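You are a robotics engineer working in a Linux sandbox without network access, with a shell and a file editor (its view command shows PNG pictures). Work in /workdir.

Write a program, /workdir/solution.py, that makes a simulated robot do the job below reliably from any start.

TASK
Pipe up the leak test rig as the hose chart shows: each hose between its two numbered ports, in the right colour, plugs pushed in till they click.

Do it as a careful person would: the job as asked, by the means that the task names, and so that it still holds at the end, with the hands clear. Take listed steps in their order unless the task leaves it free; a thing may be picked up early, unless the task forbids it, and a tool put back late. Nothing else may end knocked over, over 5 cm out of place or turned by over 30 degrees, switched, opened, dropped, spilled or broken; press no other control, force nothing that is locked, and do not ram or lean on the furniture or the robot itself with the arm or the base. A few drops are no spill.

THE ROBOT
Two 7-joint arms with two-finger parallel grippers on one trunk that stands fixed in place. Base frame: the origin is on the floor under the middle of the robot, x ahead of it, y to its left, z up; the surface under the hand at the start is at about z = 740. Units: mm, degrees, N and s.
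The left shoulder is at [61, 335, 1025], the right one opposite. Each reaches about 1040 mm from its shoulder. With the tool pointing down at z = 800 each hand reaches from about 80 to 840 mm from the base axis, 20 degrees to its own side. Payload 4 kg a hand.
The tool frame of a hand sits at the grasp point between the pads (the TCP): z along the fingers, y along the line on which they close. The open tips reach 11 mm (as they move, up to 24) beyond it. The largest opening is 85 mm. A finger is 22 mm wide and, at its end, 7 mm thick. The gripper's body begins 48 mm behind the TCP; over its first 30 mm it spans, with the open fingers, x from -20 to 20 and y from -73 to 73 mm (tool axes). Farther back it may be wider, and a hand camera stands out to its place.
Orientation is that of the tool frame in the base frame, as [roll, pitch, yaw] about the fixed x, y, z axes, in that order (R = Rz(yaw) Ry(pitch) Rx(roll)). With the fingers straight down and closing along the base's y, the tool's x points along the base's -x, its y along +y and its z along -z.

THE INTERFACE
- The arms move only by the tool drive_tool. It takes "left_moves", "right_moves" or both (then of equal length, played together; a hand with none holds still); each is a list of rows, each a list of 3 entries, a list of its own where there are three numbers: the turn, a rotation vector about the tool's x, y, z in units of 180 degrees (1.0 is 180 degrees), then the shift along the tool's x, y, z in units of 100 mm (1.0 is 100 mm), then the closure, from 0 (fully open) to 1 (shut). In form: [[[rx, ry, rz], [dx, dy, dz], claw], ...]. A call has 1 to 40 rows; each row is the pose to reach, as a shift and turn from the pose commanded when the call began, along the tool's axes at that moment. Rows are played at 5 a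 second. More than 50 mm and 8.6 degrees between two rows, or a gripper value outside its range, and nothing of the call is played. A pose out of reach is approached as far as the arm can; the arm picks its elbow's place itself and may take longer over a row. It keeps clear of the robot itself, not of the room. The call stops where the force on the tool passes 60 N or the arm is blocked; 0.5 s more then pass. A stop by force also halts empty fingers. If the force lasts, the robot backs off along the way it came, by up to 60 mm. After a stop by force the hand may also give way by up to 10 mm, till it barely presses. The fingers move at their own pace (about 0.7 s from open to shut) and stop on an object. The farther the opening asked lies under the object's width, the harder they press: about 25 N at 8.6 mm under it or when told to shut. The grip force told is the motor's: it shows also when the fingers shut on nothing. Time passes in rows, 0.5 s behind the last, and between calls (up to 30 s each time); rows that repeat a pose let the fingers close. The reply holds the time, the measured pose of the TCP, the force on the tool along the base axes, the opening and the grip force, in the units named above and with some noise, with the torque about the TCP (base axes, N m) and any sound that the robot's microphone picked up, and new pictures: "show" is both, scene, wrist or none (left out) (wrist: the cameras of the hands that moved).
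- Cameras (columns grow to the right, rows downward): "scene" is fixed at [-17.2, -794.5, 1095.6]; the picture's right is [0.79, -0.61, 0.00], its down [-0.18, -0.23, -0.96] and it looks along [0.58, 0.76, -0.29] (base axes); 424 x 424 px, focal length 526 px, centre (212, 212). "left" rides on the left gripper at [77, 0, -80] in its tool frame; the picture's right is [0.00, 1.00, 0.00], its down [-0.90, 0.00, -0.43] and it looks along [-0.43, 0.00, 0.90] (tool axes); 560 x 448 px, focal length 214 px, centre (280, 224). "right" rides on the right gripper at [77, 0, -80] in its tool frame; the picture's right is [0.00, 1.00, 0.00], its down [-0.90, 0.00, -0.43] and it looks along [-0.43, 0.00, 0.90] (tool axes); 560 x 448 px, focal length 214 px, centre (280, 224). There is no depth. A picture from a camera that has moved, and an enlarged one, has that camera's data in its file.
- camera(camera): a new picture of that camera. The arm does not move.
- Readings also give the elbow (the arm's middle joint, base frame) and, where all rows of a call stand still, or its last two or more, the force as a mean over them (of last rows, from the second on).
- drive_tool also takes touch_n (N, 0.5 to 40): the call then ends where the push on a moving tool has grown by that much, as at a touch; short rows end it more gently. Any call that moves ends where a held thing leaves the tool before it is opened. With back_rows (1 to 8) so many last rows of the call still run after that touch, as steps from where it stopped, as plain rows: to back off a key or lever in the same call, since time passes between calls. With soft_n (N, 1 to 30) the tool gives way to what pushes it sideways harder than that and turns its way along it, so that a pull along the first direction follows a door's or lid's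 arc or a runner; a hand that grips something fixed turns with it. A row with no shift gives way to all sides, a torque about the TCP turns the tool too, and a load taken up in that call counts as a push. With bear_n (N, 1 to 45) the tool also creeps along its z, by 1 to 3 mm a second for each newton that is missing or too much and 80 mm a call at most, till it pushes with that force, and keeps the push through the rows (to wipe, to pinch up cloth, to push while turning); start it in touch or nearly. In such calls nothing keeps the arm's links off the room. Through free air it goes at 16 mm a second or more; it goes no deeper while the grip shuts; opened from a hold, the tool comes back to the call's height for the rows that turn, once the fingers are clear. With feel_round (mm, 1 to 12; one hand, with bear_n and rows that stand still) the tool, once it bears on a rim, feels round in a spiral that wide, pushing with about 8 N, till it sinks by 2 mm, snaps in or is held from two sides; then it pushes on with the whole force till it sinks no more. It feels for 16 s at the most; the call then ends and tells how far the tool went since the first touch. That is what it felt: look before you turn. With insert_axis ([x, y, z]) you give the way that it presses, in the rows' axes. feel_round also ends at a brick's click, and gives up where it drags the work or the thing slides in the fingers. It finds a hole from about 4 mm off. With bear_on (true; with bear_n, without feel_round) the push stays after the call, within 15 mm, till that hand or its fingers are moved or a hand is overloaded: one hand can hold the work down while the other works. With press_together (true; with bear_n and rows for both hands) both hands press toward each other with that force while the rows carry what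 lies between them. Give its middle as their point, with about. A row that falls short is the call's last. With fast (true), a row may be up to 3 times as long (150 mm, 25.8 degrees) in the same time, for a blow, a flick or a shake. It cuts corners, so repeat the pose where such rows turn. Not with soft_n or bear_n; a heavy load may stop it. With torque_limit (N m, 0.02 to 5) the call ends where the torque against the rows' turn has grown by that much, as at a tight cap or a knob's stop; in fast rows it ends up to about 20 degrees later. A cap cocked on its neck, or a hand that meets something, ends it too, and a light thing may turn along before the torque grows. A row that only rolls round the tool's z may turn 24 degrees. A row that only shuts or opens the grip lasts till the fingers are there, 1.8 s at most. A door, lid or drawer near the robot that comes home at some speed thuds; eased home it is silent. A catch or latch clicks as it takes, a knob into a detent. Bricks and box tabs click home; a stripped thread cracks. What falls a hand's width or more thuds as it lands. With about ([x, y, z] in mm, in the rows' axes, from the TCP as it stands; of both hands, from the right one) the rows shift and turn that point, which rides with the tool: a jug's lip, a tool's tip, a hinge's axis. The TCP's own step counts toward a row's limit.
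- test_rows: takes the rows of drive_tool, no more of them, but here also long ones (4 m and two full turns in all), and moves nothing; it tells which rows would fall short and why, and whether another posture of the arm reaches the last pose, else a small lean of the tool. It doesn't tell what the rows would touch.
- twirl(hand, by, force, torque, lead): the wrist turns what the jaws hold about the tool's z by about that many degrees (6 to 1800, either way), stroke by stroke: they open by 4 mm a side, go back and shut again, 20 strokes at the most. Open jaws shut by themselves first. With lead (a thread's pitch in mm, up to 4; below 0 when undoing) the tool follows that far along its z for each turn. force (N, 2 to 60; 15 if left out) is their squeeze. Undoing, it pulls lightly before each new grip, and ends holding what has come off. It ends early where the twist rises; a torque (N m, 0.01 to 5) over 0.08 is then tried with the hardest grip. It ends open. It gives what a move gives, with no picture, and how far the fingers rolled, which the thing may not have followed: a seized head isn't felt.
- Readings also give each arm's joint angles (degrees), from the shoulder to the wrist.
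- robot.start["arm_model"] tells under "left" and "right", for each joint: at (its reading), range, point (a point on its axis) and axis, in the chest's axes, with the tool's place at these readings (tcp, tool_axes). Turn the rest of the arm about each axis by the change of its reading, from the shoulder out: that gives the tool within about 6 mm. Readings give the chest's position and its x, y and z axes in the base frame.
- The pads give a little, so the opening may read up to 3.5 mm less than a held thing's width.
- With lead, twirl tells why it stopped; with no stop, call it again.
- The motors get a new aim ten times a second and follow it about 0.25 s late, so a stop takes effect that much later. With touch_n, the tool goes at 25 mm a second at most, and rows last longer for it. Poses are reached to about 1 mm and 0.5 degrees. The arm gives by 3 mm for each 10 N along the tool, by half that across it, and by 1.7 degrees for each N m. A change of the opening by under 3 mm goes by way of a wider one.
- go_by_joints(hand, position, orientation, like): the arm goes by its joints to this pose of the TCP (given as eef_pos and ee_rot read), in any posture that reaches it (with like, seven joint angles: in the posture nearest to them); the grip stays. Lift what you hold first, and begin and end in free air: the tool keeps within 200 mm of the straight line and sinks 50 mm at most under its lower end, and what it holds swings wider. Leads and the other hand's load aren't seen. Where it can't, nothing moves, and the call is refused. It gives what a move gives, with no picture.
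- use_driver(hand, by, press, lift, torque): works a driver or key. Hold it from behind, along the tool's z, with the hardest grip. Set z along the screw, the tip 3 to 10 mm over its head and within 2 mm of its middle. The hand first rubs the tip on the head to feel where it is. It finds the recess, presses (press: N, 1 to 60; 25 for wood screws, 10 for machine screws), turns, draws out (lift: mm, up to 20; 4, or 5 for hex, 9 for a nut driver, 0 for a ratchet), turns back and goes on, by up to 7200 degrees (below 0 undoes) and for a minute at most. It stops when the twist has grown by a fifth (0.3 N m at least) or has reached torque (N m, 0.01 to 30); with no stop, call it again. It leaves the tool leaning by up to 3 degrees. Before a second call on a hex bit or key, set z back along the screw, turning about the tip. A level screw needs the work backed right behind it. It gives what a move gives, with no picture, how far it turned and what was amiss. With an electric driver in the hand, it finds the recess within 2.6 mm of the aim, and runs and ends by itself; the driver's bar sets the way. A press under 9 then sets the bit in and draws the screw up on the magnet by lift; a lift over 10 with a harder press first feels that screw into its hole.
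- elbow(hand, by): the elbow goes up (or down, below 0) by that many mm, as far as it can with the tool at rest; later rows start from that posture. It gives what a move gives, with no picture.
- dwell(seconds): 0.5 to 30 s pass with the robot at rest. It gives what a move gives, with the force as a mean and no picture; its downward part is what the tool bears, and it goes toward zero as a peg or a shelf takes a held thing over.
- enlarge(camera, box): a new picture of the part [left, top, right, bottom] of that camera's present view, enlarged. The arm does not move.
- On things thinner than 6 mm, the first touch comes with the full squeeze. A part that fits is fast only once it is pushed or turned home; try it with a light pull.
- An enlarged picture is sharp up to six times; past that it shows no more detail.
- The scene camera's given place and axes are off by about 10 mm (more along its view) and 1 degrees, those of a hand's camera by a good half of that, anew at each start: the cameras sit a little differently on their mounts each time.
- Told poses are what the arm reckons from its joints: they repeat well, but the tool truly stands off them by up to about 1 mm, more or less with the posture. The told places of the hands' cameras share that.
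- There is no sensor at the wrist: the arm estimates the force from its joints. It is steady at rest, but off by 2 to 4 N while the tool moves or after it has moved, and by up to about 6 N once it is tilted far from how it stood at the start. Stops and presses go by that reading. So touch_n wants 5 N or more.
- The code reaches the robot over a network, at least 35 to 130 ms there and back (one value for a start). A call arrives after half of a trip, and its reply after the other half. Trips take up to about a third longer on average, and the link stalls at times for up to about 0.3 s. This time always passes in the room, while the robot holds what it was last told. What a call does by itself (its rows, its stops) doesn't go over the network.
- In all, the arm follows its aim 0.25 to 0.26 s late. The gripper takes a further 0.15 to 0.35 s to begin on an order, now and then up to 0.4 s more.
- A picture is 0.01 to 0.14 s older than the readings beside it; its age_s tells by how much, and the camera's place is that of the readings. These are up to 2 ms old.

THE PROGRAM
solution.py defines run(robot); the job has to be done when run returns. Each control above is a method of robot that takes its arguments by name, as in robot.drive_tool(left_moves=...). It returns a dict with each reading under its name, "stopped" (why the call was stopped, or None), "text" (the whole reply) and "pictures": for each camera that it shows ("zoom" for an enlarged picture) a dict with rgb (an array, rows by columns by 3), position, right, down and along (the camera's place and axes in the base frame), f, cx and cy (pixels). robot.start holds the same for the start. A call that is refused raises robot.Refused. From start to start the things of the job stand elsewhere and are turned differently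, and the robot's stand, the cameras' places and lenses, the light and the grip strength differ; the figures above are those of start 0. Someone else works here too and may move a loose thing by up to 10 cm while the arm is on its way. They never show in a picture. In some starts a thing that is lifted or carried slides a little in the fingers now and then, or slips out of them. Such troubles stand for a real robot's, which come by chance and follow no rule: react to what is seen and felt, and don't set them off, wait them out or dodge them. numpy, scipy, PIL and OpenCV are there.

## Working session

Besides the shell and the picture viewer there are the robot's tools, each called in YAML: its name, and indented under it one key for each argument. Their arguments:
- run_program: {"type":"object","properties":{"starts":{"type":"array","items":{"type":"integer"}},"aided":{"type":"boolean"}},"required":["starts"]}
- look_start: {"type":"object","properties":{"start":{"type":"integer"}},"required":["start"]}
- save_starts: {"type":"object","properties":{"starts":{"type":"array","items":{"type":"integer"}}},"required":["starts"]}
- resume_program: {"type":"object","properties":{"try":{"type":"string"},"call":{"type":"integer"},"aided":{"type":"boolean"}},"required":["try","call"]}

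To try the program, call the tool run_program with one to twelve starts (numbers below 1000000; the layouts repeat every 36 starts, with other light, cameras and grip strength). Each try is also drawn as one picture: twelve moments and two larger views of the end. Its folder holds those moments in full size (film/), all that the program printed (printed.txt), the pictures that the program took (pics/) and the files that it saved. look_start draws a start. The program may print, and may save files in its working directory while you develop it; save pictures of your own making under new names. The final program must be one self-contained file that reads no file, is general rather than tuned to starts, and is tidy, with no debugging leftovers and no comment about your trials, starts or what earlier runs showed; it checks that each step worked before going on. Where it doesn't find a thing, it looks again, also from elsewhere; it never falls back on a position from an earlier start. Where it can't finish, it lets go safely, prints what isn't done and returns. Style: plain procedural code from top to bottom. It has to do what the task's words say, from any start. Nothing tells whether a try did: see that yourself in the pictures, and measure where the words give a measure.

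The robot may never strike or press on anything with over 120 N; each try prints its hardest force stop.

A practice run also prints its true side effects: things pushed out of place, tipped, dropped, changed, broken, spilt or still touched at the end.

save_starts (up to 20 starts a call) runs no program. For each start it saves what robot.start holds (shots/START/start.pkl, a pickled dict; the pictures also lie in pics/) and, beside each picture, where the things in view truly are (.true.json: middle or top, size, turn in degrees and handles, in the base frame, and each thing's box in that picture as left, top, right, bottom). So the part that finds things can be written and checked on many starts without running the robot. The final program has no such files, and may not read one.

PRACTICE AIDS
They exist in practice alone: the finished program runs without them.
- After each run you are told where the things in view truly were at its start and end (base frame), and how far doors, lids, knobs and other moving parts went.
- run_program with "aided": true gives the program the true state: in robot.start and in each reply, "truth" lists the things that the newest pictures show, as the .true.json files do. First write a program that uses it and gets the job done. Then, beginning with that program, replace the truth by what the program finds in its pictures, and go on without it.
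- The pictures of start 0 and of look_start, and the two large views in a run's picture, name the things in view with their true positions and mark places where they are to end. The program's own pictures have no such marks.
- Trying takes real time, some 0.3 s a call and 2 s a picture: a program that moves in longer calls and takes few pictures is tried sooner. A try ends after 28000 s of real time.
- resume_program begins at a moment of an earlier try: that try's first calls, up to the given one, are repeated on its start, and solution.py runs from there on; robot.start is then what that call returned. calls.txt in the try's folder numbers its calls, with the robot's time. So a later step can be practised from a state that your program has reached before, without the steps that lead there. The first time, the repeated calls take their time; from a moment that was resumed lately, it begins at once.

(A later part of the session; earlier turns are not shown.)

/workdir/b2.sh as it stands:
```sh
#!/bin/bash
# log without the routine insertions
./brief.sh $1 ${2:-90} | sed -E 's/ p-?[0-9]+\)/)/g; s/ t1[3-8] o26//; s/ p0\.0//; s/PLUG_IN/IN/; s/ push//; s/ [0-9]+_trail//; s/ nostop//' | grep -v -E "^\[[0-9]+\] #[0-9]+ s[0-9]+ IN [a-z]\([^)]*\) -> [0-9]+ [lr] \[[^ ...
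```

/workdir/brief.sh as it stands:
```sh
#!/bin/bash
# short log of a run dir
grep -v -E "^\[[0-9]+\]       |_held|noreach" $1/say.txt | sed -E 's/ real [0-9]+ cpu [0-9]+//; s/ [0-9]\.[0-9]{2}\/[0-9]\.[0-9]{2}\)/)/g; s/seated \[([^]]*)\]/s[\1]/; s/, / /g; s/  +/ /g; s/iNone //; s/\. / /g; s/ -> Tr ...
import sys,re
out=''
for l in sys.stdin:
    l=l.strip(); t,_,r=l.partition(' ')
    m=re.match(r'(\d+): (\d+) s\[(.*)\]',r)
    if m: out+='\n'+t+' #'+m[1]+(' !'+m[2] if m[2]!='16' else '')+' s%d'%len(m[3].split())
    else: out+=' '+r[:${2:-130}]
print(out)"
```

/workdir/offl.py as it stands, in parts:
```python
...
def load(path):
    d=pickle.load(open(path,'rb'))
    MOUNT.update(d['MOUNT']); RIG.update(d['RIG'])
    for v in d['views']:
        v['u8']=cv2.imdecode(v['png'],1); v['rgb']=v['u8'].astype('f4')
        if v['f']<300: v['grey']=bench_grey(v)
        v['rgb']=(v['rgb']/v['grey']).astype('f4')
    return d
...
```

```bash
cd /workdir; awk -F'[][]' '$2>=620 && $2<700' runs/024_start18/say.txt | grep -E "short|noreach|grip" | cut -c1-330 | head -12; echo; awk -F'[][]' '$2>=828 && $2<925' runs/024_start18/say.txt | grep -E "short|noreach|refused" | cut -c1-190 | head -22; echo;  awk -F'[][]' '$2>=536 && $2<610' runs/024_start31/say.txt | grep -E "short|noreach|refused" | cut -c1-190 | head -22; grep "^\[6[0-3].\].*short" runs/024_start18/say.txt | cut -c1-400
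```

```text
[623]   short {'left': ([414.0, -18.0, 175.0], [1.3, -23.1, -122.7], 0.1, [1.5, -1.2, 1.4])} ['left hand out of reach, approached as far as the arm can: row 2 (row 2: joint 1, 4 at its end (1 is at the shoulder); short by 25.0 mm and 0.0 degrees']
[653]   grip left [113.  57.   7.] iNone yaw -7 tilt 15 open 26 room 14.8 price 0.0 -> True 14.0

[839]    noreach left yaw -2 left hand would fall short: row 3, 4, 5, 6, 7, 8, 9, 10, 11, 12 (row 3: joint 1 at its end (1 is at the shoulder); short by 68.0 mm and 3.0 degrees; a
[842]    noreach right yaw -2 right hand would fall short: row 19 (row 19: joint 4 at its end (1 is at the shoulder); short by 1.0 mm and 11.0 degrees; no clear posture reaches the
[845]    noreach left yaw -22 left hand would fall short: row 3, 4, 5, 6, 7, 8, 9, 10, 11, 12 (row 3: joint 1 at its end (1 is at the shoulder); short by 28.0 mm and 2.0 degrees; a
[845]    noreach left yaw -2 left hand would fall short: row 3, 4, 5, 6, 7, 8, 9, 10, 11, 12 (row 3: joint 1 at its end (1 is at the shoulder); short by 59.0 mm and 5.0 degrees; a
[845]    noreach left yaw 18 left hand would fall short: row 3, 4, 5, 6, 7, 8, 9, 10, 11, 12 (row 3: joint 1 at its end (1 is at the shoulder); short by 105.0 mm and 7.0 degrees; 
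[848]    noreach right yaw -2 right hand would fall short: row 19 (row 19: joint 4 at its end (1 is at the shoulder); short by 1.0 mm and 8.0 degrees; no clear posture reaches the 
[851]    noreach left yaw -2 left hand would fall short: row 3, 4, 5, 6, 7, 8, 9, 10, 11, 12 (row 3: joint 1 at its end (1 is at the shoulder); short by 67.0 mm and 7.0 degrees; a
[854]    noreach right yaw 18 right hand would fall short: row 19 (row 19: joint 4 at its end (1 is at the shoulder); short by 1.0 mm and 11.0 degrees; no clear posture reaches the
[854]    noreach right yaw -22 right hand would fall short: row 19 (row 19: joint 4 at its end (1 is at the shoulder); short by 1.0 mm and 11.0 degrees; no clear posture reaches the
[856]    noreach left yaw -5 left hand would fall short: row 8, 9, 10, 11, 12 (row 8: joint 1 at its end (1 is at the shoulder); short by 61.0 mm and 6.0 degrees; another posture 
[857]    noreach left yaw 2 left hand would fall short: row 3, 4, 5, 6, 7, 8, 9, 10, 11, 12, 13 (row 3: joint 1 at its end (1 is at the shoulder); short by 54.0 mm and 2.0 degree
[860]    noreach right yaw -2 right hand would fall short: row 19 (row 19: joint 4 at its end (1 is at the shoulder); short by 1.0 mm and 6.0 degrees; no clear posture reaches the 
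[863]    noreach left yaw -22 left hand would fall short: row 5, 6, 7, 8, 9, 10, 11, 12 (row 5: joint 1 at its end (1 is at the shoulder); short by 45.0 mm and 0.0 degrees; another
[863]    noreach left yaw 18 left hand would fall short: row 3, 4, 5, 6, 7, 8, 9, 10, 11, 12 (row 3: joint 1 at its end (1 is at the shoulder); short by 113.0 mm and 10.0 degrees;
[866]    noreach right yaw 18 right hand would fall short: row 19 (row 19: joint 4 at its end (1 is at the shoulder); short by 1.0 mm and 8.0 degrees; no clear posture reaches the 
[866]    noreach right yaw -22 right hand would fall short: row 19 (row 19: joint 4 at its end (1 is at the shoulder); short by 1.0 mm and 8.0 degrees; no clear posture reaches the 
[869]    noreach left yaw -7 left hand would fall short: row 8, 9, 10, 11, 12 (row 8: joint 1 at its end (1 is at the shoulder); short by 42.0 mm and 4.0 degrees; another posture 
[869]    noreach left yaw 4 left hand would fall short: row 3, 4, 5, 6, 7, 8, 9, 10, 11, 12, 13 (row 3: joint 1 at its end (1 is at the shoulder); short by 47.0 mm and 4.0 degree
[871]    noreach right yaw -5 right hand would fall short: row 19 (row 19: joint 4 at its end (1 is at the shoulder); short by 1.0 mm and 10.0 degrees; no clear posture reaches the
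[871]    noreach right yaw 2 right hand would fall short: row 19 (row 19: joint 4 at its end (1 is at the shoulder); short by 1.0 mm and 10.0 degrees; no clear posture reaches the
[874]    noreach left yaw -22 left hand would fall short: row 8, 9, 10, 11, 12 (row 8: joint 1 at its end (1 is at the shoulder); short by 45.0 mm and 8.0 degrees; another posture 
[877]    noreach right yaw -7 right hand would fall short: row 19 (row 19: joint 4 at its end (1 is at the shoulder); short by 1.0 mm and 8.0 degrees; no clear posture reaches the 

[546]    noreach left yaw 3 left hand would fall short: row 3, 4, 5, 6, 7, 8, 9, 10, 11, 12, 13, 14 (row 3: joint 1 at its end (1 is at the shoulder); short by 75.0 mm and 5.0 de
[546]    noreach left yaw 3 left hand would fall short: row 3, 4, 5, 6, 7, 8, 9, 10, 11, 12, 13, 14 (row 3: joint 1 at its end (1 is at the shoulder); short by 74.0 mm and 8.0 de
[548]    noreach right yaw 3 right hand would fall short: row 19 (row 19: joint 4 at its end (1 is at the shoulder); short by 1.0 mm and 15.0 degrees; no clear posture reaches the
[550]    noreach left yaw -16 left hand would fall short: row 3, 4, 5, 6, 7, 8, 9, 10, 11, 12, 13, 14 (row 3: joint 1 at its end (1 is at the shoulder); short by 34.0 mm and 3.0 de
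[550]    noreach left yaw 23 left hand would fall short: row 2, 3, 4, 5, 6, 7, 8, 9, 10, 11, 12, 13, 14 (row 2: joint 1 at its end (1 is at the shoulder); short by 9.0 mm and 1.0 
[550]    noreach left yaw -0 left hand would fall short: row 8, 9, 10, 11, 12, 13, 14 (row 8: joint 1 at its end (1 is at the shoulder); short by 68.0 mm and 6.0 degrees; another 
[552]    noreach left yaw 7 left hand would fall short: row 2, 3, 4, 5, 6, 7, 8, 9, 10, 11, 12, 13, 14 (row 2: joint 1 at its end (1 is at the shoulder); short by 44.0 mm and 3.0
[552]    noreach left yaw -16 left hand would fall short: row 3, 4, 5, 6, 7, 8, 9, 10, 11, 12, 13, 14 (row 3: joint 1 at its end (1 is at the shoulder); short by 6.0 mm and 1.0 deg
[552]    noreach left yaw 3 left hand would fall short: row 3, 4, 5, 6, 7, 8, 9, 10, 11, 12 (row 3: joint 1 at its end (1 is at the shoulder); short by 83.0 mm and 11.0 degrees; 
[552]    noreach left yaw 23 left hand would fall short: row 2, 3, 4, 5, 6, 7, 8, 9, 10, 11, 12, 13, 14 (row 2: joint 1 at its end (1 is at the shoulder); short by 20.0 mm and 2.0
[555]    noreach right yaw 23 right hand would fall short: row 19 (row 19: joint 4 at its end (1 is at the shoulder); short by 1.0 mm and 16.0 degrees; no clear posture reaches the
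[555]    noreach right yaw -16 right hand would fall short: row 19 (row 19: joint 4 at its end (1 is at the shoulder); short by 1.0 mm and 16.0 degrees; no clear posture reaches the
[555]    noreach right yaw 3 right hand would fall short: row 19 (row 19: joint 4 at its end (1 is at the shoulder); short by 1.0 mm and 14.0 degrees; no clear posture reaches the
[558]    noreach left yaw -20 left hand would fall short: row 8, 9, 10, 11, 12, 13, 14, 15 (row 8: joint 1 at its end (1 is at the shoulder); short by 34.0 mm and 6.0 degrees; anot
[558]    noreach left yaw -2 left hand would fall short: row 8, 9, 10, 11, 12, 13, 14 (row 8: joint 1 at its end (1 is at the shoulder); short by 63.0 mm and 5.0 degrees; another 
[560]    noreach left yaw 27 left hand would fall short: row 2, 3, 4, 5, 6, 7, 8, 9, 10, 11, 12, 13, 14, 15 (row 2: joint 1 at its end (1 is at the shoulder); short by 62.0 mm and
[560]    noreach left yaw 9 left hand would fall short: row 2, 3, 4, 5, 6, 7, 8, 9, 10, 11, 12, 13, 14 (row 2: joint 1 at its end (1 is at the shoulder); short by 42.0 mm and 4.0
[560]    noreach left yaw -16 left hand would fall short: row 3, 4, 5, 6, 7, 8, 9, 10, 11, 12 (row 3: joint 1 at its end (1 is at the shoulder); short by 5.0 mm and 1.0 degrees; an
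[563]    noreach right yaw -2 right hand would fall short: row 19 (row 19: joint 4 at its end (1 is at the shoulder); short by 1.0 mm and 16.0 degrees; no clear posture reaches the
[563]    noreach right yaw 9 right hand would fall short: row 19 (row 19: joint 4 at its end (1 is at the shoulder); short by 1.0 mm and 16.0 degrees; no clear posture reaches the
[566]    noreach left yaw 23 left hand would fall short: row 2, 3, 4, 5, 6, 7, 8, 9, 10, 11, 12 (row 2: joint 1 at its end (1 is at the shoulder); short by 34.0 mm and 5.0 degrees
[566]    noreach left yaw 20 left hand would fall short: row 3, 4, 5, 6, 7, 8, 9, 10, 11, 12, 13, 14 (row 3: joint 1 at its end (1 is at the shoulder); short by 17.0 mm and 2.0 de
[623]   short {'left': ([414.0, -18.0, 175.0], [1.3, -23.1, -122.7], 0.1, [1.5, -1.2, 1.4])} ['left hand out of reach, approached as far as the arm can: row 2 (row 2: joint 1, 4 at its end (1 is at the shoulder); short by 25.0 mm and 0.0 degrees']
```

```bash
cd /workdir; grep -E "^[0-9]+ 8(2[5-9]|3[0-9])\." runs/024_start18/calls.txt | head -8; python3 - <<'EOF'
import pickle,numpy as np
for s in (18,31,5):
    d=pickle.load(open(f'/workdir/shots/{s}/start.pkl','rb'))
    print(s,d['left_joint angles'],d['left_eef_pos'],d['left_elbow'],d['right_joint angles'],d['right_eef_pos'])
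for h in ('left','right'):
    m=d['arm_model'][h]; print(m if h=='left' else [j['range'] for j in m['joints']] if isinstance(m,dict) and 'joints' in m else '')
EOF
```

```text
702 826.5 s drive_tool
703 826.5 s camera
704 826.6 s camera
705 828.1 s drive_tool
706 828.2 s camera
707 828.3 s camera
708 839.2 s drive_tool
709 839.3 s test_rows
18 [134.9, -39.6, 87.3, 88.9, 39.7, 92.5, 133.8] [467.8, 278.0, 1061.4] [253.9, 509.1, 1353.1] [17.8, 22.5, -22.8, 70.8, 8.6, 88.2, 140.7] [452.0, -82.5, 1096.7]
31 [132.9, -42.2, 77.9, 85.0, 42.2, 101.9, 131.5] [456.4, 293.9, 1099.9] [257.1, 527.1, 1341.0] [3.9, 33.1, -35.1, 72.1, 18.6, 80.4, 142.3] [528.3, -126.2, 1019.7]
5 [-35.5, 27.8, -71.2, 79.7, 26.2, 90.6, 147.0] [469.6, 271.9, 1096.7] [210.1, 448.9, 1400.1] [37.6, 16.2, -6.6, 81.4, 1.8, 82.5, 135.8] [374.0, -40.9, 1079.0]
{'at': [-35.54, 27.78, -71.21, 79.68, 26.21, 90.58, 147.0], 'range': [[-175.0, 175.0], [-126.0, 126.0], [-175.0, 175.0], [2.0, 145.0], [-175.0, 175.0], [-117.0, 117.0], [-175.0, 175.0]], 'point': [[60.0, 330.0, -128.4], [56.9, 334.4, 0.0], [133.0, 396.6, 186.1], [209.6, 448.8, 375.1], [381.0, 330.1, 380.1], [469.6, 272.1, 381.2], [469.6, 272.0, 213.8]], 'axis': [[0.0, 0.0, -1.0], [-0.5813, 0.8137, 0.0], [0.3793, 0.271, 0.8847], [0.4943, 0.749, -0.4413], [0.8375, -0.5464, 0.0107], [0.5464, 0.8375, 0.0004], [0.0007, 0.0, -1.0]], 'slides': [False, False, False, False, False, False, False], 'tcp': [469.7, 272.0, 71.7], 'tool_axes': [[-1.0, 0.002, -0.0007], [0.002, 1.0, 0.0], [0.0007, 0.0, -1.0]]}
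```

```bash
cd /workdir; python3 - <<'EOF'
import pickle,numpy as np
np.set_printoptions(suppress=True,linewidth=200)
for s in range(36):
    d=pickle.load(open(f'/workdir/shots/{s}/start.pkl','rb'))
    a,b=np.round(d['left_joint angles']).astype(int),np.round(d['right_joint angles']).astype(int)
    if s<4 or min(a[1],b[1])<5 or max(abs(a[4]),abs(b[4]))>60 or max(abs(a[0]),abs(b[0]))>60: print(s,a,np.round(d['left_eef_pos']),b,np.round(d['right_eef_pos']))
EOF
for s in 20 22 23 25 27 28 30 33 34 35; do echo "== $s"; ./b2.sh runs/024_start$s | cut -c1-230 | grep -v -E "^\[[0-9]+\] #[0-9]+ s[0-9]+ PARK [a-z]\([^)]*\) [a-z]\([^)]*\) [lr] \[[^]]*\] i3[345] y-?[0-9]+ t30 o20 r[0-9.]+ p[0-9.]+ w[0-9.]+ to \[[^]]*\] trail True$"; done
```

```text
0 [ 10  19 -27  77   9  86 144] [ 443.  122. 1094.] [-30  30 -67  81  27  87 144] [ 484. -248. 1071.]
1 [  0  13 -29  82   6  86 151] [ 424.  178. 1104.] [-27  28 -61  83  25  83 146] [ 486. -244. 1051.]
2 [ -8  14 -19  83   4  84 169] [ 465.  283. 1088.] [  5  19 -32  78  10  86 144] [ 440. -132. 1095.]
3 [-27  36 -71  84  34  84 136] [ 494.  227. 1032.] [-20  30 -55  83  24  80 144] [ 496. -220. 1029.]
13 [133 -45  79  90  44  98 129] [ 459.  291. 1063.] [ -4  32 -42  76  21  81 143] [ 519. -161. 1027.]
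18 [135 -40  87  89  40  92 134] [ 468.  278. 1061.] [ 18  22 -23  71   9  88 141] [ 452.  -82. 1097.]
28 [134 -50  85  92  50  93 131] [ 494.  310. 1012.] [  3  18 -34  76  10  88 144] [ 439. -137. 1108.]
31 [133 -42  78  85  42 102 132] [ 456.  294. 1100.] [  4  33 -35  72  19  80 142] [ 528. -126. 1020.]
== 20

[372] #017 s4 IN b(45,79,9 y-12) -> 5 l [48 80 9.] y-12 t19 o20 r3.5 p2.0 w13.9 S 0.9 F-2
[925] #041 s16
== 22

[38] #001 s0 PARK b(80,268,8 y4) b(76,241,8 y11) -> park False LAY_OUT b(80,268,8 y4) b(76,241,8 y11) l [126 265 6.] i4 y4 t0 o20 r6.3 w5.1 to [159 286 34.]
[130] #004 s0 PARK y(109,139,8 y-66) y(79,152,7 y-73) l [173 307 5.] i31 y54 t30 o20 r5.6 p1.5 w5.1 to [414 269 36.] trail True
[178] #006 s0 IN y(113,370,7 y-16) -> 1 l [116 371 7.] y-16 r12.0 p0.8 w14.1 S -5.6 F-21 short {'left': ([30.0 329.0 48.0] [9.8 -0.1 1.6] 1.4 [-0.4 1.5 -0.8])} []
[225] #008 s1 IN y(88,205,8 y-48) -> 3 l [ 90 207 8.] y-48 r19.9 w14.4 S -4.7 F-22 short {'left': ([31.0 240.0 46.0] [10.5 0.3 2.0] 1.4 [-1.6 0.3 0.0])} []
[268] #010 s2 IN y(235,268,8 y-14) -> 2 l [238 268 8.] y-14 r5.2 w14.1 S -5.5 F-22 short {'left': ([29.0 287.0 46.0] [9.8 0.5 2.1] 1.6 [-0.5 1.7 -1.5])} []
[315] #012 s3 IN y(92,165,8 y-43) -> 4 l [ 94 167 8.] y-43 r20.0 w14.1 S -4.1 F3 short {'left': ([32.0 199.0 175.0] [-4.7 1.2 1.9] 0.9 [-0.8 1.0 -0.2])} []
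[355] #014 s4 IN b(120,76,8 y0) -> 5 l [123 76 8.] y0 r11.0 w14.1 S -5.0 F-22 short {'left': ([30.0 156.0 47.0] [10.2 0.2 1.0] 1.3 [-1.6 1.5 -1.4])} []
[403] #016 s5 IN b(117,-6,8 y-65) -> 9 l [119 -3 8.] y-65 r19.8 w14.1 S -3.8 F3 short {'left': ([32.0 -22.0 175.0] [-4.7 1.4 2.1] 0.9 [0.2 0.3 -0.2])} []
[488] #020 s6 IN b(236,206,7 y4) -> 6 l [239 206 7.] y4 r19.8 w14.1 S -4.9 F-22 short {'left': ([29.0 109.0 46.0] [10.6 0.4 1.6] 1.5 [-0.7 0.0 -1.2])} []
[628] #026 s9 IN b(116,-78,8 y-59) -> 10 r [117 -76 8.] y-59 r19.9 w14.1 S -3.7 F-22 short {'right': ([32.0 -66.0 47.0] [11.8 -0.5 1.6] 1.6 [-1.5 1.4 0.5])} []
[675] #028 s10 IN r(73,-241,7 y24) -> 11 r [ 75 -242 7.] y24 t17 o20 r4.2 p2.0 w14.1 S -4.3 F-22 short {'right': ([33.0 -109.0 48.0] [11.2 0.0 2.0] 1.5 [-1.9 1.7 0.6])} []
[726] #030 s11 IN r(119,-254,9 y-62) -> 14 r [ 121 -251 9.] y-62 r20.0 w14.1 S -4.9 F-22 short {'right': ([30.0 -244.0 46.0] [10.5 -0.1 2.4] 1.4 [-3.6 0.4 2.9])} []
[772] #032 s12 IN r(232,-2,8 y53) -> 12 r [234 -4 8.] y53 t15 o20 r3.2 p1.6 w14.1 S -5.6 F-20 short {'right': ([29.0 -156.0 46.0] [10.0 -0.0 2.0] 1.3 [-0.5 0.0 1.6])} []
[826] #034 s13 IN r(75,-166,11 y-32) -> 15 r [ 84 -161 12.] y-28 t20 o20 r2.9 p7.6 w14.4 x -7.1 F-17 short {'right': ([38.0 -290.0 49.0] [8.4 2.3 2.8] 1.3 [-3.1 -1.4 0.4])} [] push x 3.0 F-3 push x 2.7 F-3 push x 13.2 F-4 push x 1
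[907] #042 s13 IN r(108,-237,9 y-31) -> 15 -> plug_in False LAY_OPEN r(108,-237,9 y-31) r [ 160 -175 12.] i12 y-91 t0 o20 r4.1 p2.0 w5.1 to [ 214 -270 32.] heard ['heard: thud']
[946] #043 s13 IN r(248,-180,10 y-115) -> 15 r [ 247 -177 10.] y-115 t7 o26 r19.6 w14.1 S -4.9 F-23 short {'right': ([30.0 -287.0 45.0] [10.8 0.1 2.1] 1.4 [-2.7 -1.4 0.7])} []
[997] #045 s14 IN r(106,-429,11 y-28) -> 13 r [ 105 -429 11.] y-23 t27 o26 r4.3 p3.0 w15.3 S -4.3 F-2
[1052] #047 s15 IN r(51,-169,42 y33) -> 16 r [ 54 -171 41.] y33 r4.4 w14.4 S -4.3 F-22 short {'right': ([31.0 -334.0 48.0] [11.1 0.5 1.8] 1.4 [-3.0 -1.9 0.9])} []
[1095] #049 s16
== 23

[88] #003 s0 IN y(72,396,9 y4) -> 1 l [ 75 396 9.] y4 r10.6 w14.0 S -5.6 F-22 short {'left': ([29.0 330.0 46.0] [9.8 0.0 2.0] 1.3 [-4.5 0.6 0.1])} []
[134] #005 s1 IN y(87,209,9 y-46) -> 3 l [ 89 211 9.] y-46 r5.6 w14.0 S -5.6 F-23 short {'left': ([29.0 241.0 48.0] [10.0 0.4 0.9] 1.4 [-1.1 0.3 -3.6])} []
[172] #007 s2 IN y(105,173,8 y7) -> 2 l [108 173 8.] y7 r9.6 w14.0 S -5.4 F-23 short {'left': ([28.0 288.0 47.0] [9.9 -0.3 2.1] 1.2 [-2.5 0.5 0.0])} []
[219] #009 s3 IN y(92,164,8 y-44) -> 4 l [ 94 166 8.] y-44 r20.0 w14.0 S -5.1 F-23 short {'left': ([30.0 198.0 46.0] [10.2 0.9 2.0] 1.3 [-3.4 0.6 1.6])} []
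[306] #013 s4 IN b(71,54,8 y3) -> 5 l [74 54 8.] y3 r11.0 w14.0 S -4.9 F-21 short {'left': ([30.0 157.0 46.0] [10.6 0.8 1.7] 1.5 [-2.1 -1.4 -0.3])} []
[349] #015 s5 IN b(119,-3,7 y-64) -> 9 r [120 -0 7.] y-64 r20.0 w14.0 S -8.3 F-21 short {'right': ([23.0 -19.0 46.0] [7.3 -0.3 2.0] 1.0 [-6.9 -1.2 0.1])} []
[387] #017 s6 IN b(234,227,7 y-7) -> 6 l [237 227 7.] y-7 r9.7 w14.0 S -4.7 F-22 short {'left': ([32.0 109.0 46.0] [10.7 0.4 1.2] 1.4 [-1.1 2.2 0.4])} []
[433] #019 s7 IN b(123,-51,7 y-62) -> 8 r [124 -48 7.] y-62 r16.1 p0.8 w14.0 S -8.6 F-20 short {'right': ([23.0 21.0 48.0] [6.9 0.2 2.4] 1.1 [-2.2 0.3 -2.5])} []
[472] #021 s8 IN b(116,-141,8 y7) -> 7 r [ 119 -142 8.] y7 r10.6 w14.0 S -7.5 F-22 short {'right': ([25.0 64.0 47.0] [8.0 -0.1 1.9] 1.1 [-5.9 -3.3 0.8])} []
[521] #023 s9 IN b(116,-78,7 y-59) -> 10 r [117 -75 7.] y-59 r19.9 p0.8 w14.0 S -7.8 F-22 short {'right': ([24.0 -67.0 47.0] [7.7 -0.2 1.8] 1.2 [-4.1 0.6 0.0])} []
[615] #027 !15 s11
[636] #028 s11 IN r(138,-259,10 y-68) -> 14 r [ 140 -257 10.] y-68 r4.4 p1.7 w14.0 S -8.2 F-20 short {'right': ([24.0 -245.0 53.0] [7.3 -0.2 1.6] 1.1 [-2.8 -0.7 -0.7])} []
[679] #030 s12 IN r(87,-367,9 y-70) -> 12 -> plug_in False LAY_OUT r(105,-378,9 y-58) r(87,-367,9 y-70) r [ 103 -325 7.] i4 y-74 t0 o20 r4.2 w5.1 to [ 159 -295 33.]
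[730] #031 s12 IN r(112,-291,7 y6) -> 12 r [ 115 -292 7.] y6 r19.9 p0.8 w14.0 S -6.3 F-23 short {'right': ([29.0 -156.0 49.0] [8.8 0.2 2.0] 1.3 [-1.0 1.0 -2.0])} []
[782] #033 s13 IN r(119,-299,8 y-55) -> 15 r [ 121 -297 8.] y-55 r19.9 w14.0 S -7.2 F-22 short {'right': ([25.0 -287.0 47.0] [8.3 0.1 1.6] 1.3 [-3.7 0.6 0.2])} []
[827] #035 s14 IN r(233,-32,7 y-1) -> 13 r [236 -32 7.] y-1 r18.0 w14.0 S -7.6 F-22 short {'right': ([25.0 -199.0 46.0] [7.9 0.4 1.6] 1.2 [-2.4 -1.0 -0.3])} []
[881] #037 s15 IN r(114,-346,8 y-58) -> 16 r [ 116 -344 8.] y-58 r19.9 w14.0 S -7.8 F-22 short {'right': ([24.0 -334.0 46.0] [7.7 0.2 1.9] 1.1 [-4.5 0.4 -0.9])} []
[926] #039 s16
== 25

[40] #001 !15 s0
[56] #002 !15 s0
[72] #003 !15 s0 LAY_OUT y(188,357,8 y28) l [293 304 2.] i19 y34 t0 o20 r7.3 p3.8 w5.5 to [234 375 39.]
[253] #010 s1 IN y(83,206,8 y-47) -> 3 l [ 90 214 8.] y-47 t27 o20 r0.5 p8.9 w14.3 S -1.2 F1
[1000] #042 s16
== 27

[128] #005 s0 LAY_OUT y(234,376,8 y-6) y(227,433,9 y-4) l [282 381 7.] i4 y-6 t0 o20 r11.7 w4.9 to [159 296 33.]
[590] #026 s9 IN b(114,-80,8 y-59) -> 10 r [116 -77 8.] y-59 r19.9 w14.9 x 13.2 F-1 push S 2.2 F-2
[688] #031 s11 IN r(114,-256,9 y-61) -> 14 r [ 116 -253 9.] y-61 r20.0 w14.0 x 13.9 F0 push S 3.0 F-2
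[924] #042 s16
== 28

[38] #001 s0 PARK y(90,173,9 y-16) y(103,128,8 y-17) -> park False LAY_OUT y(90,173,9 y-16) y(103,128,8 y-17) -> lay_out False PARK b(82,270,8 y2) b(81,219,9 y-0) -> park False LAY_OUT b(82,270,8 y2) b(81,219,9 y-0) l [128 269 6.]
[123] #004 s0 IN y(232,413,10 y74) -> 1 -> plug_in False LAY_OUT y(210,407,9 y81) y(232,413,10 y74) l [218 357 11.] i5 y81 t0 o20 r3.6 p0.2 w5.2 to [164 366 32.]
[210] #007 s1 IN y(84,205,9 y-48) -> 3 l [ 88 210 9.] y-48 r4.5 p0.7 w14.0 S -7.0 F-25 short {'left': ([28.0 242.0 49.0] [8.5 0.0 1.3] 1.4 [-2.8 -0.4 -0.6])} []
[297] #012 s3 IN y(94,161,9 y-48) -> 4 l [ 96 163 9.] y-48 r20.0 w14.0 S -5.8 F-24 short {'left': ([28.0 199.0 47.0] [9.5 0.4 1.9] 1.3 [-3.6 -0.1 0.2])} []
[334] #014 s4 PARK b(163,-172,9 y-18) b(146,-105,14 y-7) r [331 -98 4.] i34 y-108 t30 o20 r7.1 p0.9 w5.2 to [ 415 -171 37.] trail True short {'right': ([417.0 -200.0 175.0] [3.1 15.4 -108.7] 0.5 [-1.6 1.6 0.9])} ['right hand 
[379] #016 !15 s4
[393] #017 !15 s4
[407] #018 !15 s4 LAY_OUT r(70,-95,7 y-1) short {'right': ([114.0 -94.0 25.0] [-0.6 0.7 4.4] 0.2 [0.4 1.1 3.4])} ["stopped in row 10 r [114 -94 5.] i4 y-1 t0 o20 r6.3 w4.8 to [159 -44 35.]
[496] #021 s4 PARK b(231,-29,8 y3) b(236,35,9 y8) l [411 3 4.] i37 y58 t30 o20 r3.5 p1.6 w5.2 to [413 -17 34.] trail True
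[726] #031 s8 IN b(233,-120,8 y8) -> 7 -> plug_in False LAY_OUT b(231,-163,9 y9) b(233,-120,8 y8) r [ 276 -170 8.] i4 y9 t0 o20 r9.5 w5.2 to [159 -64 32.]
[1020] #040 s12 IN r(231,403,9 y3) -> 12 -> plug_in False LAY_OUT r(232,345,10 y-2) r(231,403,9 y3) -> lay_out False PARK r(232,345,10 y-2) r(231,403,9 y3) l [404 388 -2.] i38 y46 t30 o20 r4.8 p1.8 -> False 0.0 CARRY FAILED 0.0 []
[1056] #041 s12 IN r(232,402,9 y2) -> 12 -> plug_in False LAY_OUT r(232,402,9 y2) r(232,345,10 y-1) -> lay_out False PARK r(232,402,9 y2) r(232,345,10 y-1) l [407 386 -6.] i31 y56 t30 o20 r3.7 p6.6 w4.4 to [413 163 34.] trail True
[1112] #043 s12 IN r(242,211,9 y13) -> 12 -> plug_in False LAY_OUT r(233,161,9 y13) r(242,211,9 y13) -> lay_out False PARK r(233,161,9 y13) r(242,211,9 y13) -> park False PLUG_IN r(56,-363,8 y27) -> 12 r [ 58 -364 8.] y27 t20 o26 
[1171] #045 s13 IN r(123,-296,9 y-57) -> 15 r [ 125 -293 8.] y-57 r19.9 w14.0 S -2.0 F0 short {'right': ([36.0 -287.0 175.0] [-4.8 -0.2 3.2] 0.7 [-0.8 2.8 -0.6])} []
[1211] #047 s14 IN r(241,211,9 y13) -> 13 -> plug_in False LAY_OUT r(232,161,9 y12) r(241,211,9 y13) l [277 151 5.] i4 y13 t0 o20 r9.3 w5.2 to [159 176 35.]
[1251] #048 s14 IN r(112,182,8 y12) -> 13 l [123 180 8.] y12 t37 o20 r4.3 p6.2 w14.0 short {'left': ([100.0 -284.0 348.0] [-14.3 212.8 -0.8] 0.3 [-3.0 -0.2 4.8])} ['left hand  CARRY FAILED 14.0 [] short {'left': ([114.0 -71.0 60.0
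[1372] #053 s16
== 30

[242] #011 s4 PARK r(79,-88,8 y28) r(121,-20,9 y43) -> park False LAY_OUT r(79,-88,8 y28) r(121,-20,9 y43) r [154 -51 11.] i4 y38 t0 o20 r9.7 w4.8 to [159 166 32.]
[284] #012 !15 s4
[298] #013 !14 s4
[315] #014 !15 s4 LAY_OUT b(186,33,23 y-55) r [239 109 10.] i14 y-55 t0 o14 r4.0 p4.0 w4.4 to [209 -34 32.]
[358] #015 s4 PARK b(116,-33,14 y2) b(116,-118,8 y-13) r [296 -65 4.] i34 y91 t30 o20 r6.9 p0.9 w4.8 short {'right': ([415.0 -116.0 37.0] [8.5 0.5 10.2] 0.4 [0.4 -0.6 1.1])} ["right hand out  CARRY FAILED 4.4 ["right hand out of r
[403] #017 s4 PARK r(179,25,15 y141) r(200,7,14 y129) r [ 61 -112 2.] i34 y40 t0 o20 r7.3 p3.4 w5.1 to [415 111 37.] trail True
[977] #041 s14 IN r(232,401,7 y2) -> 13 r [235 401 7.] y22 t36 o30 r12.9 p5.5 w14.1 S 0.9 F-4
[1083] #045 s16
== 33

[86] #003 s0 IN y(94,375,9 y-3) -> 1 l [ 97 375 9.] y-3 r10.8 w14.1 S 1.3 F-3 short {'left': ([190.0 80.0 235.0] [114.8 2.2 -49.5] 10.2 [0.9 -0.5 0.2]) 'right': ([190.0 short {'left': ([300.0 80.0 225.0] [35.0 0.9 -5.2] 1.8 [0.3 -
[167] #007 s2 IN y(96,144,9 y-29) -> 2 -> plug_in False LAY_OUT y(96,144,9 y-29) y(91,167,11 y-0) l [180 191 16.] i14 y-29 t0 o20 r3.6 p2.5 w5.1 to [209 215 32.]
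[290] #012 s4 PARK r(69,-92,8 y8) r(76,-47,8 y8) r [253 -95 5.] i34 y97 t30 o20 r4.7 p0.7 w5.1 short {'right': ([415.0 -78.0 37.0] [63.1 -0.2 61.1] 0.1 [1.1 1.3 0.3])} ["right hand out  CARRY FAILED 5.1 ["right hand out of reach a
[332] #014 s4 PARK r(183,-48,8 y3) r(181,-102,8 y1) r [363 -82 5.] i34 y91 t30 o20 r6.8 p0.7 w5.1 short {'right': ([415.0 -78.0 36.0] [61.4 1.3 60.3] 0.1 [0.2 1.2 0.7])} ["right hand out o CARRY FAILED 5.1 ["right hand out of reac
[379] #016 s4 IN b(91,55,9 y-23) -> 5 -> plug_in False LAY_OUT b(92,35,8 y-9) b(91,55,9 y-23) r [138 75 7.] i5 y-23 t0 o20 r5.1 p0.2 w4.8 to [164 75 33.] short {'left': ([190.0 80.0 235.0] [114.6 1.1 -49.4] 10.4 [-0.1 -2.4 1.3]) '
[509] #021 s6 PARK r(183,-106,8 y-1) r(182,-57,8 y-1) r [362 -68 4.] i36 y64 t30 o20 r6.8 p1.2 w4.8 to [414 -78 37.] trail True
[845] #035 s12 IN r(195,-316,10 y27) -> 12 r [ 198 -317 10.] y27 r11.2 w14.1 x 11.9 F2 push x 3.2 F2 push x 15.2 F-1 push x 3.8 F2 push x 14.8 F-2 push x 14.6 F-1 push x 14.9 F-1
[1110] #053 s16
== 34

[40] #001 s0
[316] #014 s4 PARK r(242,-26,12 y27) r(233,-47,7 y-5) l [411 -61 4.] i36 y71 t30 o20 r3.4 p1.5 w3.9 to [414 -66 34.] trail True
[935] #041 s16
== 35

[885] #040 s16
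```

```bash
cd /workdir; ls; wc -l src/*.py; cat mk.sh
```

```text
b2.sh
base.py
brief.sh
cal0.py
cal_0_left.pkl
cal_0_right.pkl
cal_4_left.pkl
cal_4_right.pkl
cal_9_left.pkl
cal_9_right.pkl
dev.py
e1.py
e2.py
e3.py
e4.py
e5.py
e6.py
e7.py
last.sh
mk.sh
mont.py
offl.py
pics
runs
shots
show.py
solution.py
src
start0
t1.py
t10.py
t11.py
t12.py
t2.py
t3.py
t4.py
t5.py
t6.py
t7.py
t8.py
t9.py
t9b.py
t_cal.py
top.py
tr.py
tv.py
v
vis0.py
x1.py
xr.py
   70 src/00_head.py
   71 src/10_motion.py
  100 src/20_camera.py
  169 src/30_rig.py
   63 src/40_chart.py
   52 src/50_survey.py
  150 src/52_plugs.py
   81 src/54_hoses.py
   75 src/56_scene.py
  146 src/60_grasps.py
  142 src/70_handling.py
  207 src/80_steps.py
  138 src/90_job.py
 1464 total
#!/bin/bash
cd /workdir; cat src/*.py dev.py "$@" > solution.py; python3 -m pyflakes solution.py 2>/dev/null; python3 -c "import ast;ast.parse(open('solution.py').read())"
```

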